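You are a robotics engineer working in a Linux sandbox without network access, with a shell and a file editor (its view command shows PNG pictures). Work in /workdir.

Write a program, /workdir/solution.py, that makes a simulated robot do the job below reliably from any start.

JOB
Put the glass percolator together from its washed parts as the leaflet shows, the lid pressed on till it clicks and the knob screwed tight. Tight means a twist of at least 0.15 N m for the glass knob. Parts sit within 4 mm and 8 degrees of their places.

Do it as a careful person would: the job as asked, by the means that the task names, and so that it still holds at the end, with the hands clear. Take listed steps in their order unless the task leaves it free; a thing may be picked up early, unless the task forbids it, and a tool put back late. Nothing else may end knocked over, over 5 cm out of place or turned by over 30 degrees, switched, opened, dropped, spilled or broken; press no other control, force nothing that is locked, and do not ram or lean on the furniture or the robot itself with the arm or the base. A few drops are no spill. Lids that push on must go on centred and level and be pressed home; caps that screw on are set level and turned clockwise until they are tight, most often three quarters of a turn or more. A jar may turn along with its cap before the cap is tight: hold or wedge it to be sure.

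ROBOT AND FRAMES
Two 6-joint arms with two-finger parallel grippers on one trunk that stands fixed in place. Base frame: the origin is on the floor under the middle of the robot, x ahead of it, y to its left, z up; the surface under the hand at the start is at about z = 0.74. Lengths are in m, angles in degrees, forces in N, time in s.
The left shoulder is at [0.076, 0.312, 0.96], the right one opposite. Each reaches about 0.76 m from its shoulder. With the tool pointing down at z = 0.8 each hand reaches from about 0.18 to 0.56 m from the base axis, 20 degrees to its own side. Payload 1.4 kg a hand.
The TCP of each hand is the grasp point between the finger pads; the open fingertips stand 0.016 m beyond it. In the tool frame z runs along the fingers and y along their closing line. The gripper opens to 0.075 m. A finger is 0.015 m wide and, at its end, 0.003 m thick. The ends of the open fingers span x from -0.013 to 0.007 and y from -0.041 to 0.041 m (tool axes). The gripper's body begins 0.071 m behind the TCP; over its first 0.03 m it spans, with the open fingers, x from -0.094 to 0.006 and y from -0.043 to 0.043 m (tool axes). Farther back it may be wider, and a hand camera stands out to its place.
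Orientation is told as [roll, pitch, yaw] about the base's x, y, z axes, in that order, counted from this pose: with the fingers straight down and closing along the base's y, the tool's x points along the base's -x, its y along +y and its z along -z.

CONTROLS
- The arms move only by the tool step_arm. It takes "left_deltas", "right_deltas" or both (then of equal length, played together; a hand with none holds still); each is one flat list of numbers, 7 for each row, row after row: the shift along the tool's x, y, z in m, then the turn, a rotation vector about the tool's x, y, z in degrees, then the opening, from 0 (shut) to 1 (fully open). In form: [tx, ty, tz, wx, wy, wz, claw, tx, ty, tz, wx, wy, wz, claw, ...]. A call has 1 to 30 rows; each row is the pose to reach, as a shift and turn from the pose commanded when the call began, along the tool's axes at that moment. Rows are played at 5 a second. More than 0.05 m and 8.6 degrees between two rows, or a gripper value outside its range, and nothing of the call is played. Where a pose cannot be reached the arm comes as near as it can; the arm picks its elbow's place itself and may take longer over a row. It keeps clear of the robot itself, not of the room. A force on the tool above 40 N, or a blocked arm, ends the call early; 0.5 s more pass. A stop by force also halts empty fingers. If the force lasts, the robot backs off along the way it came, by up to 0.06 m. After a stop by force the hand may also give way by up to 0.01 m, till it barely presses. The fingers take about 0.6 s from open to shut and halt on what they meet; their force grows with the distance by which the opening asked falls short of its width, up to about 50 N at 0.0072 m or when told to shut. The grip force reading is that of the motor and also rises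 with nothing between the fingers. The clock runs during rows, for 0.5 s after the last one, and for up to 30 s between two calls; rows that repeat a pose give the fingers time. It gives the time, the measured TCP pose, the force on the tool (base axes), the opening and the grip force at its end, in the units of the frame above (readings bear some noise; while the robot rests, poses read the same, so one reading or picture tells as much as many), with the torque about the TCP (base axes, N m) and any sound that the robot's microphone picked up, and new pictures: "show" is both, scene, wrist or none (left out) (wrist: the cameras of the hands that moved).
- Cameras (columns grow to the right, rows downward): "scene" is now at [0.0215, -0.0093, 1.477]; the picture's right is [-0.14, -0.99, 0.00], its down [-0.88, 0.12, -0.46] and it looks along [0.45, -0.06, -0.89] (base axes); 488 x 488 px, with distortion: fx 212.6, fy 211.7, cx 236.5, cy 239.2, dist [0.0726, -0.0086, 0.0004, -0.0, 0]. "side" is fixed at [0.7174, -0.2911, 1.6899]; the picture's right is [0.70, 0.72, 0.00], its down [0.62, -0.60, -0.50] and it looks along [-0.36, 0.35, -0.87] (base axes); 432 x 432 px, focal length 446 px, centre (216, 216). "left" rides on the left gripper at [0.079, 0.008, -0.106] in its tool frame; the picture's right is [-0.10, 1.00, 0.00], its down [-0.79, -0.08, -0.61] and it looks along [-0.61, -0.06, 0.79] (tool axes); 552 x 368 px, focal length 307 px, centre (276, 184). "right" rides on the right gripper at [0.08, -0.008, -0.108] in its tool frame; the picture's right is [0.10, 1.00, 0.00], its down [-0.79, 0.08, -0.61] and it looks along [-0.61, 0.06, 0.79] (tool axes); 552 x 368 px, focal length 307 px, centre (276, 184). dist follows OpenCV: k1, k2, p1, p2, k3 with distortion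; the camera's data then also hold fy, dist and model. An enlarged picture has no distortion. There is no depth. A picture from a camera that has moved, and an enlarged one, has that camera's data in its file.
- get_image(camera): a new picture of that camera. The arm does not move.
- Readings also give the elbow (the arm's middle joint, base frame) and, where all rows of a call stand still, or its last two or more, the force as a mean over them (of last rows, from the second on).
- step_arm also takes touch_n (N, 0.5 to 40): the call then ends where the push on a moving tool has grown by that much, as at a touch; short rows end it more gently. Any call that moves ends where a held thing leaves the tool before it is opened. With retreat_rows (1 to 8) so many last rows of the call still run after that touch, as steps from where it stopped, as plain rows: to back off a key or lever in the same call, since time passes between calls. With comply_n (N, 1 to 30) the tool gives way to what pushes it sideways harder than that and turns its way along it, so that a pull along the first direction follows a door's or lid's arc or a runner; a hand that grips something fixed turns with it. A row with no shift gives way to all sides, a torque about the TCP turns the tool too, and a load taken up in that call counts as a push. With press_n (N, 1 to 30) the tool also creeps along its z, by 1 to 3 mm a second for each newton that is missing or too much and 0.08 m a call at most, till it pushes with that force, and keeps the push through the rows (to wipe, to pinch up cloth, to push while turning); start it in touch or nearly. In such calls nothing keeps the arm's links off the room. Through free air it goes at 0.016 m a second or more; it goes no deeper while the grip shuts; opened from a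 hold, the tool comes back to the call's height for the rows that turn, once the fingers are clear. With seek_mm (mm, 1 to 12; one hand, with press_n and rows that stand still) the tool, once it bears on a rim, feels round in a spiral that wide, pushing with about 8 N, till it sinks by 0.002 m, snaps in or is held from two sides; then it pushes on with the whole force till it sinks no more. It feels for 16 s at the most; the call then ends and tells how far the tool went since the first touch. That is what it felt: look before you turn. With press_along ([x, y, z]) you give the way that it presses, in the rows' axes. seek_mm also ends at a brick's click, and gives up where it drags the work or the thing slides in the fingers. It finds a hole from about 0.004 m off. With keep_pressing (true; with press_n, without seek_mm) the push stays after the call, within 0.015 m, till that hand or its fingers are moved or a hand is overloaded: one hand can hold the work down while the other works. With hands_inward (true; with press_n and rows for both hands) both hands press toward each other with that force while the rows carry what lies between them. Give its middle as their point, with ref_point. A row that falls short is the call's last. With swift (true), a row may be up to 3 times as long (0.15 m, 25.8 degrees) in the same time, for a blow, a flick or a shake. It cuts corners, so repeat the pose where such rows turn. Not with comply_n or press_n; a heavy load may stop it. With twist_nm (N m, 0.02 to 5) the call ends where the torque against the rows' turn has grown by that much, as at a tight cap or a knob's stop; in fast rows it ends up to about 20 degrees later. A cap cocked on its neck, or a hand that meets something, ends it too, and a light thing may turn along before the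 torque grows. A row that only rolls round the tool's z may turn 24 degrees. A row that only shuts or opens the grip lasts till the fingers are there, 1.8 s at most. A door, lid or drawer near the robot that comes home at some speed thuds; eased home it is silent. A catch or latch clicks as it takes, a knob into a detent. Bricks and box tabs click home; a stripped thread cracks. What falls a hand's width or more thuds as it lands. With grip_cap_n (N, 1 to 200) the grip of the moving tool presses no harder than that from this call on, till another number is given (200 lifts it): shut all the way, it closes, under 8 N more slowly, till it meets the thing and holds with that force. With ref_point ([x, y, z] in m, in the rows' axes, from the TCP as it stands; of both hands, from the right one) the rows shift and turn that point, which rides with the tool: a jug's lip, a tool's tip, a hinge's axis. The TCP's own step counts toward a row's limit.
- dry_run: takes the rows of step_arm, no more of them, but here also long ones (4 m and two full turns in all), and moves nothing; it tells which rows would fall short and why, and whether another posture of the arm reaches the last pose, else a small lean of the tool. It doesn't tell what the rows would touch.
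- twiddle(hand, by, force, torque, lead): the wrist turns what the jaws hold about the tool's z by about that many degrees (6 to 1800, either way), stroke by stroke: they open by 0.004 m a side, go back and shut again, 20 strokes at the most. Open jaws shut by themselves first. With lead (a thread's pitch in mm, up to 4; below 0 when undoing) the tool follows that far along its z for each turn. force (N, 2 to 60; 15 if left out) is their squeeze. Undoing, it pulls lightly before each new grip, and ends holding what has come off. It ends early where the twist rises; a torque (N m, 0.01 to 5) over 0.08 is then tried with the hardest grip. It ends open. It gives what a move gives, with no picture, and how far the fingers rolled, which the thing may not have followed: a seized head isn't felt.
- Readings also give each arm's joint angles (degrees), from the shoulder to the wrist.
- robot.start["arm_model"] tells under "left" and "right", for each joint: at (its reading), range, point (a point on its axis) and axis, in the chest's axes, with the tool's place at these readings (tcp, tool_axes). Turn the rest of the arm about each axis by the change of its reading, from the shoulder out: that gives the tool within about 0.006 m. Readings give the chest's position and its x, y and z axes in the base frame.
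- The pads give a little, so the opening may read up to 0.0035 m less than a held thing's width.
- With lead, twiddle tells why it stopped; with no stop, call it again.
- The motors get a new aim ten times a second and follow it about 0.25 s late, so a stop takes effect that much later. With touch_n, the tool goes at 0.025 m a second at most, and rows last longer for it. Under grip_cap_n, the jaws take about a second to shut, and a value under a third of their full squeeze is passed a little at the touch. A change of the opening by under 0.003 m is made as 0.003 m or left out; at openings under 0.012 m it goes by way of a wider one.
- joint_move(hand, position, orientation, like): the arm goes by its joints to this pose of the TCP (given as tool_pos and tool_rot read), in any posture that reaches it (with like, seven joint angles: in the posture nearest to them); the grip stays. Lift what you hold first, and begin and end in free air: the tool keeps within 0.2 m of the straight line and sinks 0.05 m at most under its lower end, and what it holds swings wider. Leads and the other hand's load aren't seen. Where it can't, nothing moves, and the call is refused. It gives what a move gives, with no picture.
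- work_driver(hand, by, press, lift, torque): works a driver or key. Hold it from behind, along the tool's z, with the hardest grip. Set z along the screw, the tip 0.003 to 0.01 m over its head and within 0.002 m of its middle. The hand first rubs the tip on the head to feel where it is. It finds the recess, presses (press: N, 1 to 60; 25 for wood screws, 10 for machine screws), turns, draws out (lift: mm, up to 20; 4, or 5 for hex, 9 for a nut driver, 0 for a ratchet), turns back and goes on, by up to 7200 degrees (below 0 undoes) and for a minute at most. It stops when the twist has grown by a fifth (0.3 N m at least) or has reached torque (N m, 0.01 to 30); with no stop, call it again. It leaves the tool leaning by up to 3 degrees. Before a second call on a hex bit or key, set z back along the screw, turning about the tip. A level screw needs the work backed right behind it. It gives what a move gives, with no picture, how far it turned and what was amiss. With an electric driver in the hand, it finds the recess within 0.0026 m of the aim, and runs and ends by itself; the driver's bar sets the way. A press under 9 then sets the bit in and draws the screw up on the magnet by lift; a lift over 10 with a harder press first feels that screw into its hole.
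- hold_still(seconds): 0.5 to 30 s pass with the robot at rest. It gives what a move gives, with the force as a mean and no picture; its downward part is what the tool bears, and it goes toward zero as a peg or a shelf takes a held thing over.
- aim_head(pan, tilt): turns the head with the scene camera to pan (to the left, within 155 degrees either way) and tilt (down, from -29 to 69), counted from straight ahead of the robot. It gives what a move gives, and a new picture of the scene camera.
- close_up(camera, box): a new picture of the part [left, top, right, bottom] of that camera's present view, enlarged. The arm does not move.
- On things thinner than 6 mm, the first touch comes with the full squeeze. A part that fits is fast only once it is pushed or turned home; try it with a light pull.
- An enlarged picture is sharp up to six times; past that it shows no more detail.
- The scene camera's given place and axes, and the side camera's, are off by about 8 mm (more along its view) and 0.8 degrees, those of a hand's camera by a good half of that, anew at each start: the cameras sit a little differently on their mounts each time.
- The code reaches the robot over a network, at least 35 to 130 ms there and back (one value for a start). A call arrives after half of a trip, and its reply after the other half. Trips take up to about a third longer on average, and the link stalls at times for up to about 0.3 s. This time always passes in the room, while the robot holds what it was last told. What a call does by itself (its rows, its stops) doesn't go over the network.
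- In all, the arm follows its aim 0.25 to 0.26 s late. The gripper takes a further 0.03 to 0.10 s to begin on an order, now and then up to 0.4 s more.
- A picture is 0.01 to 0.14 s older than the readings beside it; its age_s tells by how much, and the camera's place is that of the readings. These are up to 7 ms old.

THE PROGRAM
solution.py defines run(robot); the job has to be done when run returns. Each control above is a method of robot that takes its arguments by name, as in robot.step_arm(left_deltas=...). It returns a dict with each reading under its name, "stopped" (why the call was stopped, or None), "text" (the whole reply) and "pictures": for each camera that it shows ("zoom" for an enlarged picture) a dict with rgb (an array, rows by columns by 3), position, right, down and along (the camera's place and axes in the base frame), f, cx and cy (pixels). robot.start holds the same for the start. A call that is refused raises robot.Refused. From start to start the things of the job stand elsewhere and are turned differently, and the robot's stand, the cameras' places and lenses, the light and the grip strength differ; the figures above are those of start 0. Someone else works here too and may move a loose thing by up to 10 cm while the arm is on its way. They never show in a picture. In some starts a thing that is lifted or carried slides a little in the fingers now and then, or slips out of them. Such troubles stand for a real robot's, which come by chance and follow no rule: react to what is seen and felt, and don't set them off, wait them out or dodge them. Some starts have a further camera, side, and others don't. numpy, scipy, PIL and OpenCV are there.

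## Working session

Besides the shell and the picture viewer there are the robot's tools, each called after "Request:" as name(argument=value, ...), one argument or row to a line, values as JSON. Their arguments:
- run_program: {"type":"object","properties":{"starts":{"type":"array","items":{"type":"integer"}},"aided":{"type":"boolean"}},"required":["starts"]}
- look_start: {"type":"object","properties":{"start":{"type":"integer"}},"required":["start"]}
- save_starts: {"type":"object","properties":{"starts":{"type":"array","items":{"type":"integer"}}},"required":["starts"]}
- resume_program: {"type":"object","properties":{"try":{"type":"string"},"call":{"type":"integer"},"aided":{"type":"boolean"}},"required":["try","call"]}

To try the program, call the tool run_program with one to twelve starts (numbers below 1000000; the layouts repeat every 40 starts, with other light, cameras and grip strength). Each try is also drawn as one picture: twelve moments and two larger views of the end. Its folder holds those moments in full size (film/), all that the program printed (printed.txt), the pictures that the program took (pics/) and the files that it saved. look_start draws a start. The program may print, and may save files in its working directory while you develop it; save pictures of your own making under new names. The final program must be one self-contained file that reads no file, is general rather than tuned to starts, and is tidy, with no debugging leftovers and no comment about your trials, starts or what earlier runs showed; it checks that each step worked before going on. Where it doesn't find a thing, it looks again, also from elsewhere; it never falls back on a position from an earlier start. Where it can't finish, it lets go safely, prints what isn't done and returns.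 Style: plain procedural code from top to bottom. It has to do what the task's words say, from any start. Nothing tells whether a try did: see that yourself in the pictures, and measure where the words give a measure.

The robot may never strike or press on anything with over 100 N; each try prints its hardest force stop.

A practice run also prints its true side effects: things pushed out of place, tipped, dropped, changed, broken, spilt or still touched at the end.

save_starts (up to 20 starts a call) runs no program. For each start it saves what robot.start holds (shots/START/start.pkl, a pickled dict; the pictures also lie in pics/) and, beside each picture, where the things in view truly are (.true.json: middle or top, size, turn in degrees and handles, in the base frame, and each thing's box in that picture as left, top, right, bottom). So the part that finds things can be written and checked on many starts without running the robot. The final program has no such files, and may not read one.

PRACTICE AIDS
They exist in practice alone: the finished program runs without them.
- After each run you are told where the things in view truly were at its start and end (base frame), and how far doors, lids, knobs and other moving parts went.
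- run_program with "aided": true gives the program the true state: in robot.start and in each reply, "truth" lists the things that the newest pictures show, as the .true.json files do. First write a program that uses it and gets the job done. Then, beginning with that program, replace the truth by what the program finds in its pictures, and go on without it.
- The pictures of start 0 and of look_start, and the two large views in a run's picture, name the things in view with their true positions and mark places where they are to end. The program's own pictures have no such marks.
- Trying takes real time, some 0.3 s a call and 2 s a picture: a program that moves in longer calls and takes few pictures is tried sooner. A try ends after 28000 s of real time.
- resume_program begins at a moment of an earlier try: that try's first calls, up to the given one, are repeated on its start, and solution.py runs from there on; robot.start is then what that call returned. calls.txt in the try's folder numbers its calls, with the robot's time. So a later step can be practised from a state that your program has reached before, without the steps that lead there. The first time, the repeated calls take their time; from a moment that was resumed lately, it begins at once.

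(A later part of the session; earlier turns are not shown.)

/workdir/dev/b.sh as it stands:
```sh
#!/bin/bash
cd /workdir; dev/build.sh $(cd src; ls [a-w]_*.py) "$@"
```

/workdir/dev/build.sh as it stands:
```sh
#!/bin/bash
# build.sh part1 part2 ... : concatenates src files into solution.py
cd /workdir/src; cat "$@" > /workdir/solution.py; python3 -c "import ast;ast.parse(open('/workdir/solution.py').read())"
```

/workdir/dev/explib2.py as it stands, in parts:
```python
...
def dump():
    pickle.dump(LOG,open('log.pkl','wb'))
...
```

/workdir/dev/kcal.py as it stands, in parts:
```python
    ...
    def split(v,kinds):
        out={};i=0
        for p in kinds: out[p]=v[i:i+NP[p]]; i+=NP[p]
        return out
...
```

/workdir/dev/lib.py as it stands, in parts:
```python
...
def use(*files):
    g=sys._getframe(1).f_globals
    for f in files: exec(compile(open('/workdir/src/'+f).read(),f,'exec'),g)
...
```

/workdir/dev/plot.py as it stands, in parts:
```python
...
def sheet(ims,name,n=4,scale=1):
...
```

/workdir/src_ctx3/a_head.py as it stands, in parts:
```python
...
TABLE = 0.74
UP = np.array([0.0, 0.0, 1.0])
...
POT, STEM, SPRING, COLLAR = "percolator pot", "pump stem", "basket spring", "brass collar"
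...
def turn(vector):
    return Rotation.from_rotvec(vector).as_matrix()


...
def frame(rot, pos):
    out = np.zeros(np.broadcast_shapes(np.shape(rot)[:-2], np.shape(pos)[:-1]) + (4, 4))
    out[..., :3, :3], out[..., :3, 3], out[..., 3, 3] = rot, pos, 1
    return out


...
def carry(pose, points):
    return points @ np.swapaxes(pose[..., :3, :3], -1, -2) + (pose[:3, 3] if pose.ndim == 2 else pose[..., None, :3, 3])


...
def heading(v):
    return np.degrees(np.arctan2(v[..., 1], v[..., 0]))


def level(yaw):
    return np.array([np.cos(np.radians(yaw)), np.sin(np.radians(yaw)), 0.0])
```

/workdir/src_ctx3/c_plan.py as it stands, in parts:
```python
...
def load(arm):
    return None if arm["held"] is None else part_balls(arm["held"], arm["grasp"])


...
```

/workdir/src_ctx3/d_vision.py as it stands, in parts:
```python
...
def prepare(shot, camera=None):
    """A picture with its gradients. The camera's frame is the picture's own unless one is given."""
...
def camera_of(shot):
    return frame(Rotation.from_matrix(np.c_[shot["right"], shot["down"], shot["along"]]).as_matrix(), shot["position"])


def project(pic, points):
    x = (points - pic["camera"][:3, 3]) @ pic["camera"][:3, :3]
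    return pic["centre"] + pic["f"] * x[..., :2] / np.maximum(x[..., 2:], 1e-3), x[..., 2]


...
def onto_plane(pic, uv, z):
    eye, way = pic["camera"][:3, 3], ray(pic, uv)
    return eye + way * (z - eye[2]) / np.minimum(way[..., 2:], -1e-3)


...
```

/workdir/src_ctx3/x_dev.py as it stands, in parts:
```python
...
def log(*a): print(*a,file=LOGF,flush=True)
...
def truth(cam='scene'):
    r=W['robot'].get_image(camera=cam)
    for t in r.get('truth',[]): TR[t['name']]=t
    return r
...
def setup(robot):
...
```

```bash
cd /workdir; python3 - <<'E'
import json,glob
for s in range(28):
    for f in glob.glob('/workdir/shots/%d/pics/*scene.true.json'%s):
        T={t['name']:t for t in json.load(open(f))['things']}
        t=T.get('basket spring'); b=T.get('draining board')
        if t and b:
            import numpy as np
            d=np.array(t['centre'])-b['centre']; a=np.radians(b['yaw']); 
            r=np.array(T['sealing ring']['centre'])-b['centre'] if 'sealing ring' in T else np.zeros(3)
            print(s,t['size'],t['tilt'],t['foot_top_z'],'rel board %.3f %.3f'%(d[0]*np.cos(a)+d[1]*np.sin(a),-d[0]*np.sin(a)+d[1]*np.cos(a)),'ring %.3f %.3f'%(r[0]*np.cos(a)+r[1]*np.sin(a),-r[0]*np.sin(a)+r[1]*np.cos(a)))
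E
cat > /tmp/y_s.py <<'E'
E
cat > src/f_survey.py <<'E'


# ---------------------------------------------------------------- finding the parts with the head camera

VIEW_LOW, VIEW_HIGH, VIEW_SCALE = np.array([0.10, -0.76]), np.array([0.92, 0.76]), 1300


def head_tile(robot, shot, corners):
    """An enlarged picture from the head camera that takes in these points."""
    x = project({"camera": camera_of(shot), "f": 1, "centre": 0}, corners)[0]
    k1, k2, _, _, k3 = shot.get("dist", np.zeros(5))
    r2 = (x ** 2).sum(1, keepdims=True)
    uv = x * shot["f"] * (1 + k1 * r2 + k2 * r2 ** 2 + k3 * r2 ** 3) + [shot["cx"], shot["cy"]]
    size = np.array(shot["rgb"].shape[1::-1])
    half = size * np.clip((np.ptp(uv, axis=0) / size).max() + 0.01, 0.17, 0.99) / 2
    middle = np.clip((uv.min(0) + uv.max(0)) / 2, half, size - half)
    return robot.close_up(camera="scene", box=np.r_[middle - half, middle + half].tolist())["pictures"]["zoom"]


def head_tiles(robot):
    shot = robot.aim_head(pan=0, tilt=60)["pictures"]["scene"]
    xs, ys = (VIEW_LOW[0], 0.46, VIEW_HIGH[0]), np.linspace(VIEW_LOW[1], VIEW_HIGH[1], 5)
    return [head_tile(robot, shot, np.array([[x, y, TABLE] for x in xs[i:i + 2] for y in ys[j:j + 2]]))
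            for i in range(2) for j in range(4)]
E
cat > src/y_t.py <<'E'
def run(robot):
    world=setup(robot)
    tiles=head_tiles(robot); truth()
    pickle.dump((tiles,TR),open('tiles.pkl','wb'))
E
dev/b.sh x_dev.py y_t.py
```

```text
0 [0.014, 0.013, 0.018] 0 [0.74, 0.758] rel board 0.118 -0.050 ring 0.050 -0.000
1 [0.014, 0.013, 0.018] 0 [0.74, 0.758] rel board -0.069 0.043 ring 0.049 -0.000
2 [0.014, 0.013, 0.018] 0 [0.74, 0.758] rel board 0.060 0.198 ring 0.050 0.000
3 [0.014, 0.013, 0.018] 0 [0.74, 0.758] rel board -0.128 0.041 ring 0.049 0.001
4 [0.014, 0.013, 0.018] 0 [0.74, 0.758] rel board -0.068 0.149 ring 0.050 0.000
5 [0.014, 0.013, 0.018] 0 [0.74, 0.758] rel board -0.104 0.055 ring 0.050 0.001
6 [0.014, 0.013, 0.018] 0 [0.74, 0.758] rel board 0.198 0.142 ring 0.050 -0.000
7 [0.014, 0.013, 0.018] 0 [0.74, 0.758] rel board -0.025 -0.108 ring 0.050 0.001
8 [0.014, 0.013, 0.018] 0 [0.74, 0.758] rel board -0.167 0.013 ring 0.050 -0.000
9 [0.014, 0.013, 0.018] 0 [0.74, 0.758] rel board -0.112 0.162 ring 0.049 0.000
10 [0.014, 0.013, 0.018] 0 [0.74, 0.758] rel board 0.024 0.155 ring 0.050 0.002
11 [0.014, 0.013, 0.018] 0 [0.752, 0.77] rel board 0.010 -0.027 ring 0.051 0.000
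12 [0.014, 0.013, 0.018] 0 [0.74, 0.758] rel board 0.114 0.129 ring 0.050 -0.001
13 [0.014, 0.013, 0.018] 0 [0.74, 0.758] rel board 0.109 0.034 ring 0.050 -0.000
14 [0.014, 0.013, 0.018] 0 [0.74, 0.758] rel board -0.099 0.130 ring 0.050 0.000
15 [0.014, 0.013, 0.018] 0 [0.74, 0.758] rel board -0.127 -0.016 ring 0.050 -0.000
16 [0.014, 0.013, 0.018] 0 [0.74, 0.758] rel board -0.035 0.057 ring 0.050 0.001
17 [0.014, 0.013, 0.018] 0 [0.74, 0.758] rel board -0.043 0.056 ring 0.050 -0.000
18 [0.014, 0.013, 0.018] 0 [0.74, 0.758] rel board 0.215 -0.002 ring 0.050 0.000
19 [0.014, 0.013, 0.018] 0 [0.74, 0.758] rel board -0.142 0.003 ring 0.050 0.000
20 [0.014, 0.013, 0.018] 0 [0.74, 0.758] rel board -0.199 0.184 ring 0.050 -0.000
21 [0.014, 0.013, 0.018] 0 [0.74, 0.758] rel board -0.096 0.019 ring 0.050 0.000
22 [0.014, 0.013, 0.018] 90 [0.74, 0.753] rel board -0.088 0.376 ring 0.050 -0.000
23 [0.014, 0.013, 0.018] 0 [0.74, 0.758] rel board -0.121 -0.054 ring 0.051 -0.001
24 [0.014, 0.013, 0.018] 0 [0.74, 0.758] rel board -0.127 -0.049 ring 0.050 0.001
25 [0.014, 0.013, 0.018] 0 [0.74, 0.758] rel board 0.191 0.113 ring 0.050 0.001
26 [0.014, 0.013, 0.018] 90 [0.738, 0.755] rel board -0.061 0.135 ring 0.050 0.000
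27 [0.014, 0.013, 0.018] 0 [0.74, 0.758] rel board 0.045 -0.124 ring 0.050 0.000
```

Request:
run_program(
  starts=[0,10,15,22,26,11,20,23],
  aided=true,
)

```text
start 0: the program ran to its end; ended at 20 s after 21 calls; force stops 0; side effects: none; picture: runs/029_start0/film.png
truly, at the start (base frame, m): percolator pot middle [0.388, 0.02, 0.806], turned 166.0 degrees; pump stem middle [0.416, 0.143, 0.811], turned 78.0 degrees; basket spring middle [0.271, 0.243, 0.749], turned -130.0 degrees; brass collar middle [0.175, 0.295, 0.744], turned 72.0 degrees; coffee basket middle [0.529, -0.203, 0.758], turned -54.0 degrees; mesh filter middle [0.402, -0.297, 0.75], turned -68.0 degrees; spreader plate middle [0.552, 0.316, 0.748], turned 95.0 degrees; sealing ring middle [0.348, 0.277, 0.762], turned -120.0 degrees; pot lid middle [0.304, -0.231, 0.756], turned -94.0 degrees; glass knob middle [0.291, -0.362, 0.754], turned 110.0 degrees; draining board middle [0.373, 0.32, 0.75], turned -120.0 degrees
truly, at the end (base frame, m): percolator pot middle [0.388, 0.02, 0.806], turned 166.0 degrees; pump stem middle [0.416, 0.143, 0.811], turned 78.0 degrees; basket spring middle [0.271, 0.243, 0.749], turned -130.0 degrees; brass collar middle [0.175, 0.295, 0.744], turned 72.0 degrees; coffee basket middle [0.529, -0.203, 0.758], turned -54.0 degrees; mesh filter middle [0.402, -0.297, 0.75], turned -68.0 degrees; spreader plate middle [0.552, 0.316, 0.748], turned 95.0 degrees; sealing ring middle [0.348, 0.277, 0.762], turned -120.0 degrees; pot lid middle [0.304, -0.231, 0.756], turned -94.0 degrees; glass knob middle [0.291, -0.362, 0.754], turned 110.0 degrees; draining board middle [0.373, 0.32, 0.75], turned -120.0 degrees

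start 10: the program ran to its end; ended at 19 s after 21 calls; force stops 0; side effects: none; picture: runs/029_start10/film.png
truly, at the start (base frame, m): percolator pot middle [0.44, -0.02, 0.806], turned 113.0 degrees; pump stem middle [0.206, 0.272, 0.811], turned 140.0 degrees; basket spring middle [0.264, 0.538, 0.749], turned -60.0 degrees; brass collar middle [0.378, 0.319, 0.744], turned -177.0 degrees; coffee basket middle [0.502, 0.133, 0.758], turned -116.0 degrees; mesh filter middle [0.687, 0.103, 0.75], turned -66.0 degrees; spreader plate middle [0.526, 0.312, 0.748], turned -80.0 degrees; sealing ring middle [0.202, 0.395, 0.762], turned -33.0 degrees; pot lid middle [0.331, 0.229, 0.756], turned -15.0 degrees; glass knob middle [0.723, 0.179, 0.754], turned -81.0 degrees; draining board middle [0.159, 0.421, 0.75], turned -33.0 degrees; leaflet middle [0.588, 0.48, 0.873], turned -43.0 degrees
truly, at the end (base frame, m): percolator pot middle [0.44, -0.02, 0.806], turned 113.0 degrees; pump stem middle [0.206, 0.272, 0.811], turned 140.0 degrees; basket spring middle [0.264, 0.538, 0.749], turned -60.0 degrees; brass collar middle [0.378, 0.319, 0.744], turned -177.0 degrees; coffee basket middle [0.502, 0.133, 0.758], turned -116.0 degrees; mesh filter middle [0.687, 0.103, 0.75], turned -66.0 degrees; spreader plate middle [0.526, 0.312, 0.748], turned -80.0 degrees; sealing ring middle [0.202, 0.395, 0.762], turned -33.0 degrees; pot lid middle [0.331, 0.229, 0.756], turned -15.0 degrees; glass knob middle [0.723, 0.179, 0.754], turned -81.0 degrees; draining board middle [0.159, 0.421, 0.75], turned -33.0 degrees

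start 15: the program ran to its end; ended at 22 s after 22 calls; force stops 0; side effects: none; picture: runs/029_start15/film.png
truly, at the start (base frame, m): percolator pot middle [0.469, -0.042, 0.806], turned 116.0 degrees; pump stem middle [0.23, 0.11, 0.811], turned 144.0 degrees; basket spring middle [0.356, 0.343, 0.749], turned 33.0 degrees; brass collar middle [0.362, -0.132, 0.746], turned 55.0 degrees; coffee basket middle [0.439, -0.199, 0.758], turned 75.0 degrees; mesh filter middle [0.414, -0.357, 0.75], turned 157.0 degrees; spreader plate middle [0.335, -0.155, 0.748], turned 68.0 degrees; sealing ring middle [0.366, 0.166, 0.762], turned -92.0 degrees; pot lid middle [0.284, -0.299, 0.756], turned 0.0 degrees; glass knob middle [0.233, -0.064, 0.754], turned -53.0 degrees; draining board middle [0.368, 0.216, 0.75], turned -92.0 degrees; leaflet middle [0.672, 0.001, 0.873], turned -94.0 degrees
truly, at the end (base frame, m): percolator pot middle [0.469, -0.042, 0.806], turned 116.0 degrees; pump stem middle [0.23, 0.11, 0.811], turned 144.0 degrees; basket spring middle [0.356, 0.343, 0.749], turned 33.0 degrees; brass collar middle [0.362, -0.132, 0.746], turned 55.0 degrees; coffee basket middle [0.439, -0.199, 0.758], turned 75.0 degrees; mesh filter middle [0.414, -0.357, 0.75], turned 157.0 degrees; spreader plate middle [0.335, -0.155, 0.748], turned 68.0 degrees; sealing ring middle [0.366, 0.166, 0.762], turned -92.0 degrees; pot lid middle [0.284, -0.299, 0.756], turned 0.0 degrees; glass knob middle [0.233, -0.064, 0.754], turned -53.0 degrees

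start 22: the program ran to its end; ended at 20 s after 21 calls; force stops 0; side effects: none; picture: runs/029_start22/film.png
truly, at the start (base frame, m): percolator pot middle [0.432, 0.006, 0.806], turned 114.0 degrees; pump stem middle [0.292, 0.005, 0.811], turned -104.0 degrees; basket spring middle [0.573, 0.22, 0.746], turned -52.0 degrees; brass collar middle [0.422, 0.186, 0.744], turned 36.0 degrees; coffee basket middle [0.485, -0.148, 0.758], turned 164.0 degrees; mesh filter middle [0.52, -0.29, 0.75], turned 19.0 degrees; spreader plate middle [0.536, 0.195, 0.748], turned -87.0 degrees; sealing ring middle [0.192, 0.095, 0.762], turned -92.0 degrees; pot lid middle [0.218, -0.368, 0.756], turned 172.0 degrees; glass knob middle [0.364, -0.414, 0.754], turned 144.0 degrees; draining board middle [0.194, 0.145, 0.75], turned -92.0 degrees
truly, at the end (base frame, m): percolator pot middle [0.432, 0.006, 0.806], turned 114.0 degrees; pump stem middle [0.292, 0.005, 0.811], turned -104.0 degrees; basket spring middle [0.573, 0.22, 0.746], turned -52.0 degrees; brass collar middle [0.422, 0.186, 0.744], turned 36.0 degrees; coffee basket middle [0.485, -0.148, 0.758], turned 164.0 degrees; mesh filter middle [0.52, -0.29, 0.75], turned 19.0 degrees; spreader plate middle [0.536, 0.195, 0.748], turned -87.0 degrees; sealing ring middle [0.192, 0.095, 0.762], turned -92.0 degrees; pot lid middle [0.218, -0.368, 0.756], turned 172.0 degrees; glass knob middle [0.364, -0.414, 0.754], turned 144.0 degrees; draining board middle [0.194, 0.145, 0.75], turned -92.0 degrees

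start 26: the program ran to its end; ended at 22 s after 22 calls; force stops 0; side effects: none; picture: runs/029_start26/film.png
truly, at the start (base frame, m): percolator pot middle [0.418, -0.256, 0.806], turned -165.0 degrees; pump stem middle [0.589, -0.025, 0.811], turned -157.0 degrees; basket spring middle [0.483, 0.242, 0.746], turned -133.0 degrees; brass collar middle [0.585, 0.163, 0.744], turned 14.0 degrees; coffee basket middle [0.484, -0.132, 0.758], turned 5.0 degrees; mesh filter middle [0.571, -0.214, 0.75], turned 29.0 degrees; spreader plate middle [0.514, 0.212, 0.748], turned -95.0 degrees; sealing ring middle [0.35, 0.129, 0.762], turned -89.0 degrees; pot lid middle [0.44, -0.452, 0.756], turned -6.0 degrees; glass knob middle [0.582, -0.384, 0.754], turned -16.0 degrees; draining board middle [0.349, 0.179, 0.75], turned -89.0 degrees
truly, at the end (base frame, m): percolator pot middle [0.418, -0.256, 0.806], turned -165.0 degrees; pump stem middle [0.589, -0.025, 0.811], turned -157.0 degrees; basket spring middle [0.483, 0.242, 0.746], turned -133.0 degrees; brass collar middle [0.585, 0.163, 0.744], turned 14.0 degrees; coffee basket middle [0.484, -0.132, 0.758], turned 5.0 degrees; mesh filter middle [0.571, -0.214, 0.75], turned 29.0 degrees; spreader plate middle [0.514, 0.212, 0.748], turned -95.0 degrees; sealing ring middle [0.35, 0.129, 0.762], turned -89.0 degrees; pot lid middle [0.44, -0.452, 0.756], turned -6.0 degrees; glass knob middle [0.582, -0.384, 0.754], turned -16.0 degrees

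start 11: the program ran to its end; ended at 19 s after 21 calls; force stops 0; side effects: none; picture: runs/029_start11/film.png
truly, at the start (base frame, m): percolator pot middle [0.408, 0.129, 0.806], turned -36.0 degrees; pump stem middle [0.598, 0.121, 0.811], turned 73.0 degrees; basket spring middle [0.378, 0.336, 0.761], turned 53.0 degrees; brass collar middle [0.563, 0.46, 0.744], turned 107.0 degrees; coffee basket middle [0.426, -0.259, 0.758], turned -5.0 degrees; mesh filter middle [0.574, -0.167, 0.75], turned 102.0 degrees; spreader plate middle [0.545, 0.274, 0.748], turned -166.0 degrees; sealing ring middle [0.374, 0.287, 0.762], turned -128.0 degrees; pot lid middle [0.483, -0.055, 0.756], turned -20.0 degrees; glass knob middle [0.49, -0.337, 0.754], turned 145.0 degrees; draining board middle [0.405, 0.327, 0.75], turned -128.0 degrees
truly, at the end (base frame, m): percolator pot middle [0.408, 0.129, 0.806], turned -36.0 degrees; pump stem middle [0.598, 0.121, 0.811], turned 73.0 degrees; basket spring middle [0.378, 0.336, 0.761], turned 53.0 degrees; brass collar middle [0.563, 0.46, 0.744], turned 107.0 degrees; coffee basket middle [0.426, -0.259, 0.758], turned -5.0 degrees; mesh filter middle [0.574, -0.167, 0.75], turned 102.0 degrees; spreader plate middle [0.545, 0.274, 0.748], turned -166.0 degrees; sealing ring middle [0.374, 0.287, 0.762], turned -128.0 degrees; pot lid middle [0.483, -0.055, 0.756], turned -20.0 degrees; glass knob middle [0.49, -0.337, 0.754], turned 145.0 degrees; draining board middle [0.405, 0.327, 0.75], turned -128.0 degrees

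start 20: the program ran to its end; ended at 18 s after 21 calls; force stops 0; side effects: none; picture: runs/029_start20/film.png
truly, at the start (base frame, m): percolator pot middle [0.404, -0.127, 0.806], turned -34.0 degrees; pump stem middle [0.595, -0.107, 0.811], turned -83.0 degrees; basket spring middle [0.597, 0.182, 0.749], turned 84.0 degrees; brass collar middle [0.736, 0.045, 0.744], turned 62.0 degrees; coffee basket middle [0.506, -0.41, 0.758], turned 120.0 degrees; mesh filter middle [0.506, -0.295, 0.75], turned -122.0 degrees; spreader plate middle [0.57, 0.006, 0.748], turned 123.0 degrees; sealing ring middle [0.33, 0.025, 0.762], turned -113.0 degrees; pot lid middle [0.351, -0.328, 0.756], turned -78.0 degrees; glass knob middle [0.383, -0.454, 0.754], turned 15.0 degrees; draining board middle [0.35, 0.071, 0.75], turned -113.0 degrees
truly, at the end (base frame, m): percolator pot middle [0.404, -0.127, 0.806], turned -34.0 degrees; pump stem middle [0.595, -0.107, 0.811], turned -83.0 degrees; basket spring middle [0.597, 0.182, 0.749], turned 84.0 degrees; brass collar middle [0.736, 0.045, 0.744], turned 62.0 degrees; coffee basket middle [0.506, -0.41, 0.758], turned 120.0 degrees; mesh filter middle [0.506, -0.295, 0.75], turned -122.0 degrees; spreader plate middle [0.57, 0.006, 0.748], turned 123.0 degrees; sealing ring middle [0.33, 0.025, 0.762], turned -113.0 degrees; pot lid middle [0.351, -0.328, 0.756], turned -78.0 degrees; glass knob middle [0.383, -0.454, 0.754], turned 15.0 degrees

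start 23: the program ran to its end; ended at 21 s after 21 calls; force stops 0; side effects: none; picture: runs/029_start23/film.png
truly, at the start (base frame, m): percolator pot middle [0.533, -0.124, 0.806], turned -177.0 degrees; pump stem middle [0.587, -0.02, 0.811], turned -32.0 degrees; basket spring middle [0.45, 0.363, 0.749], turned -122.0 degrees; brass collar middle [0.507, 0.018, 0.744], turned -2.0 degrees; coffee basket middle [0.438, -0.234, 0.758], turned 75.0 degrees; mesh filter middle [0.775, -0.233, 0.75], turned -22.0 degrees; spreader plate middle [0.403, 0.106, 0.748], turned 1.0 degrees; sealing ring middle [0.535, 0.204, 0.762], turned -79.0 degrees; pot lid middle [0.573, -0.33, 0.756], turned 100.0 degrees; glass knob middle [0.405, -0.022, 0.754], turned 79.0 degrees; draining board middle [0.526, 0.254, 0.75], turned -79.0 degrees
truly, at the end (base frame, m): percolator pot middle [0.533, -0.124, 0.806], turned -177.0 degrees; pump stem middle [0.587, -0.02, 0.811], turned -32.0 degrees; basket spring middle [0.45, 0.363, 0.749], turned -122.0 degrees; brass collar middle [0.507, 0.018, 0.744], turned -2.0 degrees; coffee basket middle [0.438, -0.234, 0.758], turned 75.0 degrees; mesh filter middle [0.775, -0.233, 0.75], turned -22.0 degrees; spreader plate middle [0.403, 0.106, 0.748], turned 1.0 degrees; sealing ring middle [0.535, 0.204, 0.762], turned -79.0 degrees; pot lid middle [0.573, -0.33, 0.756], turned 100.0 degrees; glass knob middle [0.405, -0.022, 0.754], turned 79.0 degrees
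```

```bash
cd /workdir; cat >> src/f_survey.py <<'E'


def from_above(tiles):
    """Join pictures that were taken from one place into one that looks straight down on the table."""
    eye = np.array(tiles[0]["position"])
    rows, columns = np.rint((VIEW_HIGH - VIEW_LOW) * VIEW_SCALE).astype(int)
    cy, cx = (VIEW_HIGH - eye[:2]) * VIEW_SCALE + 0.5
    rgb, best = np.zeros((rows, columns, 3), np.uint8), np.zeros((rows, columns))
    points = np.dstack(np.broadcast_arrays(VIEW_HIGH[0] - np.arange(rows)[:, None] / VIEW_SCALE,
                                           VIEW_HIGH[1] - np.arange(columns) / VIEW_SCALE, TABLE))
    for tile in tiles:
        uv = project({"camera": camera_of(tile), "f": tile["f"], "centre": np.array([tile["cx"], tile["cy"]]) - 0.5}, points)[0]
        inside = np.minimum(uv, np.array(tile["rgb"].shape[1::-1]) - 1 - uv).min(2)
        rgb[inside > best] = cv2.remap(tile["rgb"], uv.astype(np.float32), None, cv2.INTER_CUBIC)[inside > best]
        best = np.maximum(best, inside)
    return prepare({"rgb": rgb, "position": eye, "right": [0, -1, 0], "down": [-1, 0, 0], "along": -UP,
                    "f": VIEW_SCALE * (eye[2] - TABLE), "cx": cx, "cy": cy})
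E
cat > dev/sv.py <<'E'
from lib import *
use('a_head.py','b_arm.py','c_plan.py','d_vision.py','g_pick.py','f_survey.py')
def logs():
    out={}
    for f in sorted(glob.glob('/workdir/runs/01[23]_*/log.pkl')): out[int(f.split('start')[1].split('/')[0])]=f
    for f in sorted(glob.glob('/workdir/runs/*/tiles.pkl')): out[int(f.split('start')[1].split('/')[0])]=f
    return out
def get(s):
    f=logs()[s]; d=pickle.load(open(f,'rb'))
    tiles=d[0] if 'tiles' in f else [r['pic'] for r in d[0] if r['tag']=='head tile']
    return tiles,d[1]
def tpose(TR,n):
    t=TR[n]; c=np.array(t['centre']); c[2]=t['foot_top_z'][0]
    if n==POT: c-=0.0118*level(t['yaw'])
    return frame(turn(UP*np.radians(t['yaw'])),c)
E
cat > dev/o2.py <<'E'
from sv import *
ims=[]
for s in map(int,sys.argv[1:]):
    t=time.time(); tiles,TR=get(s); p=from_above(tiles); print(s,[round(t['f']) for t in tiles],time.time()-t); ims.append(p['rgb'])
sheet(ims,'/workdir/tmp/a.png',2,0.48)
E
python3 dev/o2.py 0 10 15 22 26 23
```

```text
0 [632, 820, 820, 631, 830, 1041, 1042, 829] 1.5308165550231934
10 [631, 814, 813, 630, 823, 1031, 1031, 822] 1.2822885513305664
15 [632, 823, 823, 630, 833, 1046, 1047, 832] 1.276963710784912
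22 [634, 819, 818, 632, 829, 1037, 1038, 827] 1.2132112979888916
26 [632, 821, 821, 631, 829, 1042, 1042, 830] 1.1945593357086182
23 [632, 819, 819, 631, 828, 1040, 1041, 828] 1.1876420974731445
```

View /workdir/tmp/a.png

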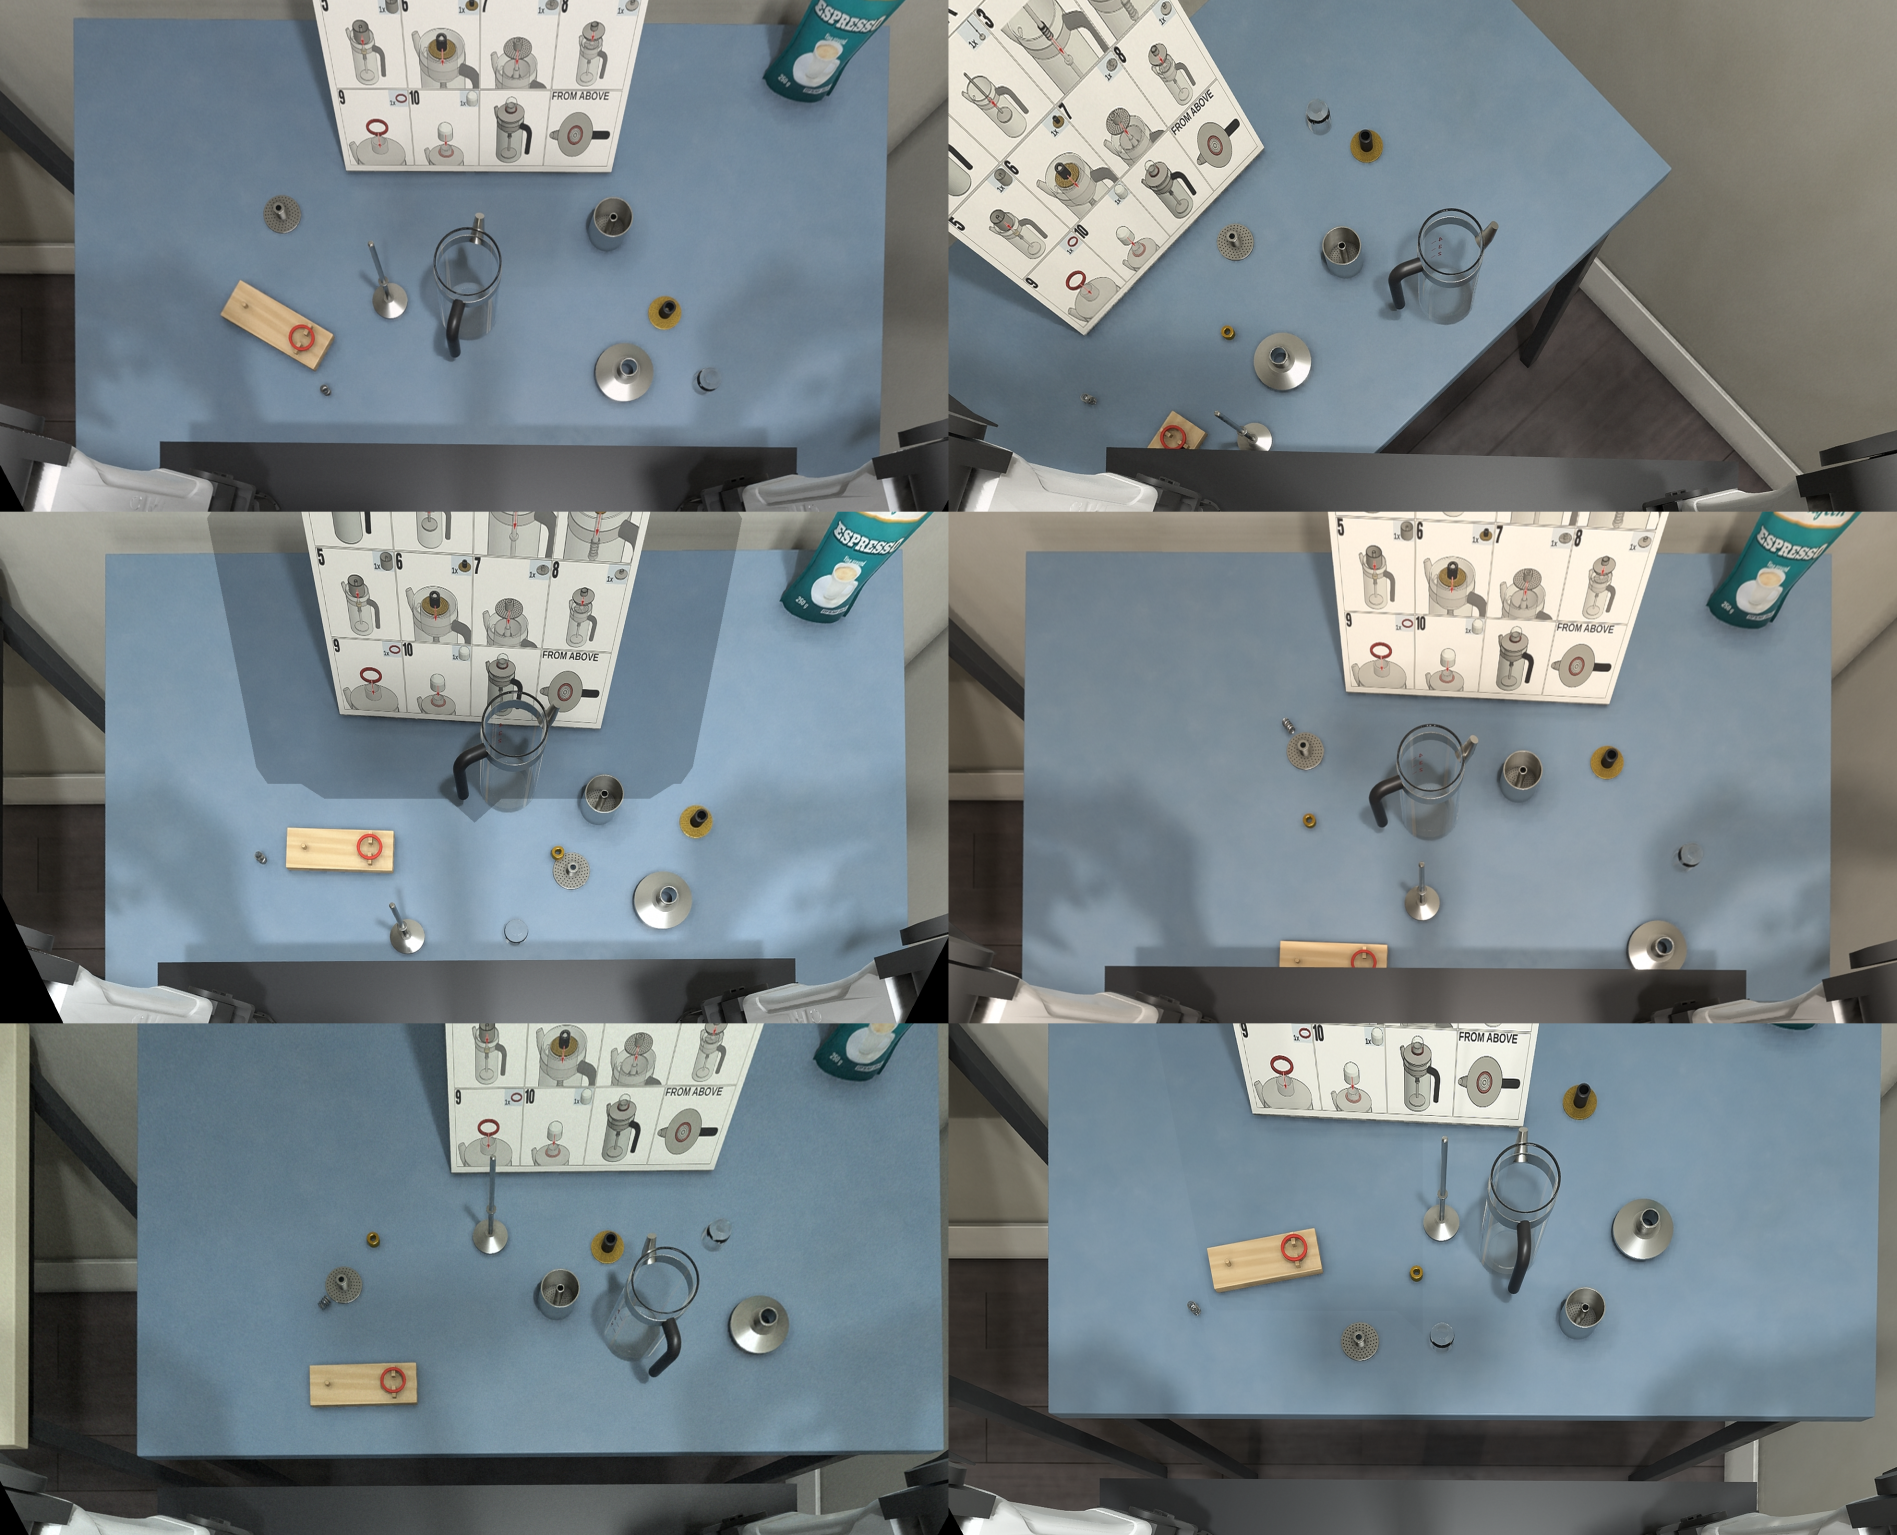

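```bash
cd /workdir; cat >> src/f_survey.py <<'E'


def disc(radius):
    return cv2.getStructuringElement(cv2.MORPH_ELLIPSE, (2 * int(radius * VIEW_SCALE) + 1,) * 2)


def blobs(mask, least):
    """The connected patches of a mask that are larger than so many square metres, the largest first."""
    _, labels, stats, _ = cv2.connectedComponentsWithStats(mask.astype(np.uint8))
    return [labels == k for k in 1 + np.argsort(-stats[1:, 4]) if stats[k, 4] > least * VIEW_SCALE ** 2]


def pixels(mask):
    return np.argwhere(mask)[:, ::-1].astype(np.int32)


def value_at(image, pic, points):
    uv = np.clip(np.rint(project(pic, points)[0]).astype(int), 0, np.array(image.shape[1::-1]) - 1)
    return image[uv[..., 1], uv[..., 0]]


def see_table(pic):
    """Mark in the picture what has the table's colour, how much warmer in colour the rest is, and the table's extent."""
    lab = cv2.GaussianBlur(pic["lab"], (0, 0), 1.0)
    hue = lab[..., 1:] / (lab[..., :1] + 8)
    middle = np.array([[x, y, TABLE] for x in np.linspace(0.25, 0.6, 20) for y in np.linspace(-0.35, 0.35, 20)])
    own = np.median(value_at(hue, pic, middle), axis=0)
    pic["warm"] = hue[..., 0] - own[0]
    pic["bare"] = np.linalg.norm(hue - own, axis=2) < 0.1
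    bare = cv2.morphologyEx(pic["bare"].astype(np.uint8), cv2.MORPH_OPEN, disc(0.01))
    hull = cv2.convexHull(pixels(np.any(blobs(bare, 0.01), axis=0))[::7])
    pic["table"] = cv2.fillConvexPoly(np.zeros_like(bare), hull, 1) > 0


def standing_things(pic):
    """Boxes for the leaflet and other large things at the back, from the line where each meets the table."""
    other = cv2.morphologyEx((pic["table"] & ~pic["bare"]).astype(np.uint8), cv2.MORPH_CLOSE, disc(0.004))
    boxes, eye = [], pic["camera"][:3, 3] * [1, 1, 0]
    for blob in blobs(cv2.morphologyEx(other, cv2.MORPH_OPEN, disc(0.036)), 0.004):
        points = onto_plane(pic, pixels(blob)[::5], TABLE)
        if np.hypot(*points[:, :2].T).max() < 0.78:
            continue
        bearing, distance = np.rint(2 * heading(points - eye)), np.hypot(*(points - eye)[:, :2].T)
        foot = np.array([points[bearing == b][distance[bearing == b].argmin()] for b in np.unique(bearing)])
        backs = level(heading(foot.mean(0)) + np.arange(-50, 50.1, 0.5)).T
        depth = backs @ foot.T
        votes = (np.abs(depth[..., None] - depth[:, None]) < 0.003).sum(2)
        k, i = np.unravel_index(votes.argmax(), votes.shape)
        along = np.cross(UP, backs[k])
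        span = foot[np.abs(depth[k] - depth[k, i]) < 0.04] @ along
        lean = turn(along * np.radians(18 if np.ptp(span) > 0.25 else 0))
        pose = frame(lean @ np.c_[backs[k], along, UP], backs[k] * depth[k, i] + UP * TABLE)
        boxes.append((pose, np.array([0, span.min() - 0.015, -0.02]), np.array([0.15, span.max() + 0.015, 0.29])))
        pic["table"] &= cv2.dilate(blob.astype(np.uint8), disc(0.008)) == 0
    return boxes


def find_board(pic):
    """The wooden board's pose, or None. A part of it may be hidden under the robot."""
    wood = cv2.morphologyEx(((pic["warm"] > 0.36) & pic["table"]).astype(np.uint8), cv2.MORPH_OPEN, disc(0.004))
    for blob in blobs(wood, 0.002):
        corners = onto_plane(pic, cv2.boxPoints(cv2.minAreaRect(pixels(blob))), TABLE + 0.012)
        sides = sorted(np.diff(corners[:3], axis=0), key=np.linalg.norm)
        if np.linalg.norm(sides[1]) > 0.15:
            return frame(turn(UP * np.radians(heading(sides[1]))), corners.mean(0) - UP * 0.012)
    return None
E
python3 - <<'E'
import re
p='/workdir/src/a_head.py'; s=open(p).read()
s=s.replace('''    return np.array([np.cos(np.radians(yaw)), np.sin(np.radians(yaw)), 0.0])''','''    return np.stack([np.cos(np.radians(yaw)), np.sin(np.radians(yaw)), 0.0 * yaw], -1)''')
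open(p,'w').write(s)
p='/workdir/src/f_survey.py'; s=open(p).read()
s=s.replace("np.arange(-50, 50.1, 0.5)).T","np.arange(-50, 50.1, 0.5))")
open(p,'w').write(s)
E
cat > dev/o3.py <<'E'
from sv import *
ims=[]
for s in (list(map(int,sys.argv[1:])) or logs()):
    tiles,TR=get(s); p=from_above(tiles); t=time.time(); see_table(p); boxes=standing_things(p); b=find_board(p)
    im=p['rgb'].copy(); im[p['bare']]//=2; im[~p['table']]=im[~p['table']]*[1,0.4,0.4]
    for pose,lo,hi in boxes:
        c=carry(pose,np.array([[0,lo[1],0],[0,hi[1],0],[0,hi[1],hi[2]],[0,lo[1],hi[2]]])); cv2.polylines(im,[project(p,c)[0].astype(np.int32)],True,(0,255,0),5)
    if b is not None:
        c=carry(b,np.array([[x,y,0.012] for x,y in((-.085,-.032),(.085,-.032),(.085,.032),(-.085,.032))])); cv2.polylines(im,[project(p,c)[0].astype(np.int32)],True,(255,0,255),5)
    tb=tpose(TR,'draining board')
    print(s,'%.1fs'%(time.time()-t),len(boxes),None if b is None else ((b-tb)[:2,3]*1000,round((heading(b[:3,0])-heading(tb[:3,0])+90)%180-90)),'warm',[round(float(value_at(p['warm'],p,x)),2) for x in (carry(tb,np.array([0,0.01,0.012])),)])
    cv2.putText(im,str(s),(20,120),0,4,(255,255,0),8); ims.append(im)
sheet(ims,'/workdir/tmp/a.png',4,0.24)
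E
python3 dev/o3.py
```

```text
4 0.8s 2 (array([6.12, 1.96]), 0) warm [0.37]
1 0.6s 3 None warm [0.37]
14 0.6s 2 (array([5.46, 1.52]), -1) warm [0.36]
18 0.6s 2 (array([ 2.14, -2.85]), 1) warm [0.38]
5 0.6s 4 (array([-13.48,  -8.94]), 1) warm [0.37]
7 0.6s 3 (array([-4.53, -1.9 ]), -1) warm [0.42]
9 0.6s 2 (array([ -7.29, -16.95]), -1) warm [0.39]
0 0.6s 1 (array([19.83, -9.76]), 0) warm [0.37]
10 0.6s 1 None warm [0.14]
11 0.6s 2 (array([-4.93,  1.87]), 0) warm [0.38]
15 0.6s 2 (array([ 7.96, -3.57]), -1) warm [0.34]
20 0.6s 1 (array([ 0.83, -9.66]), 0) warm [0.37]
22 0.6s 2 (array([11.77, -4.21]), 1) warm [0.39]
23 0.6s 1 (array([ 9.26, -4.3 ]), 0) warm [0.38]
26 0.6s 1 (array([-12.78,  -3.96]), 0) warm [0.37]
```

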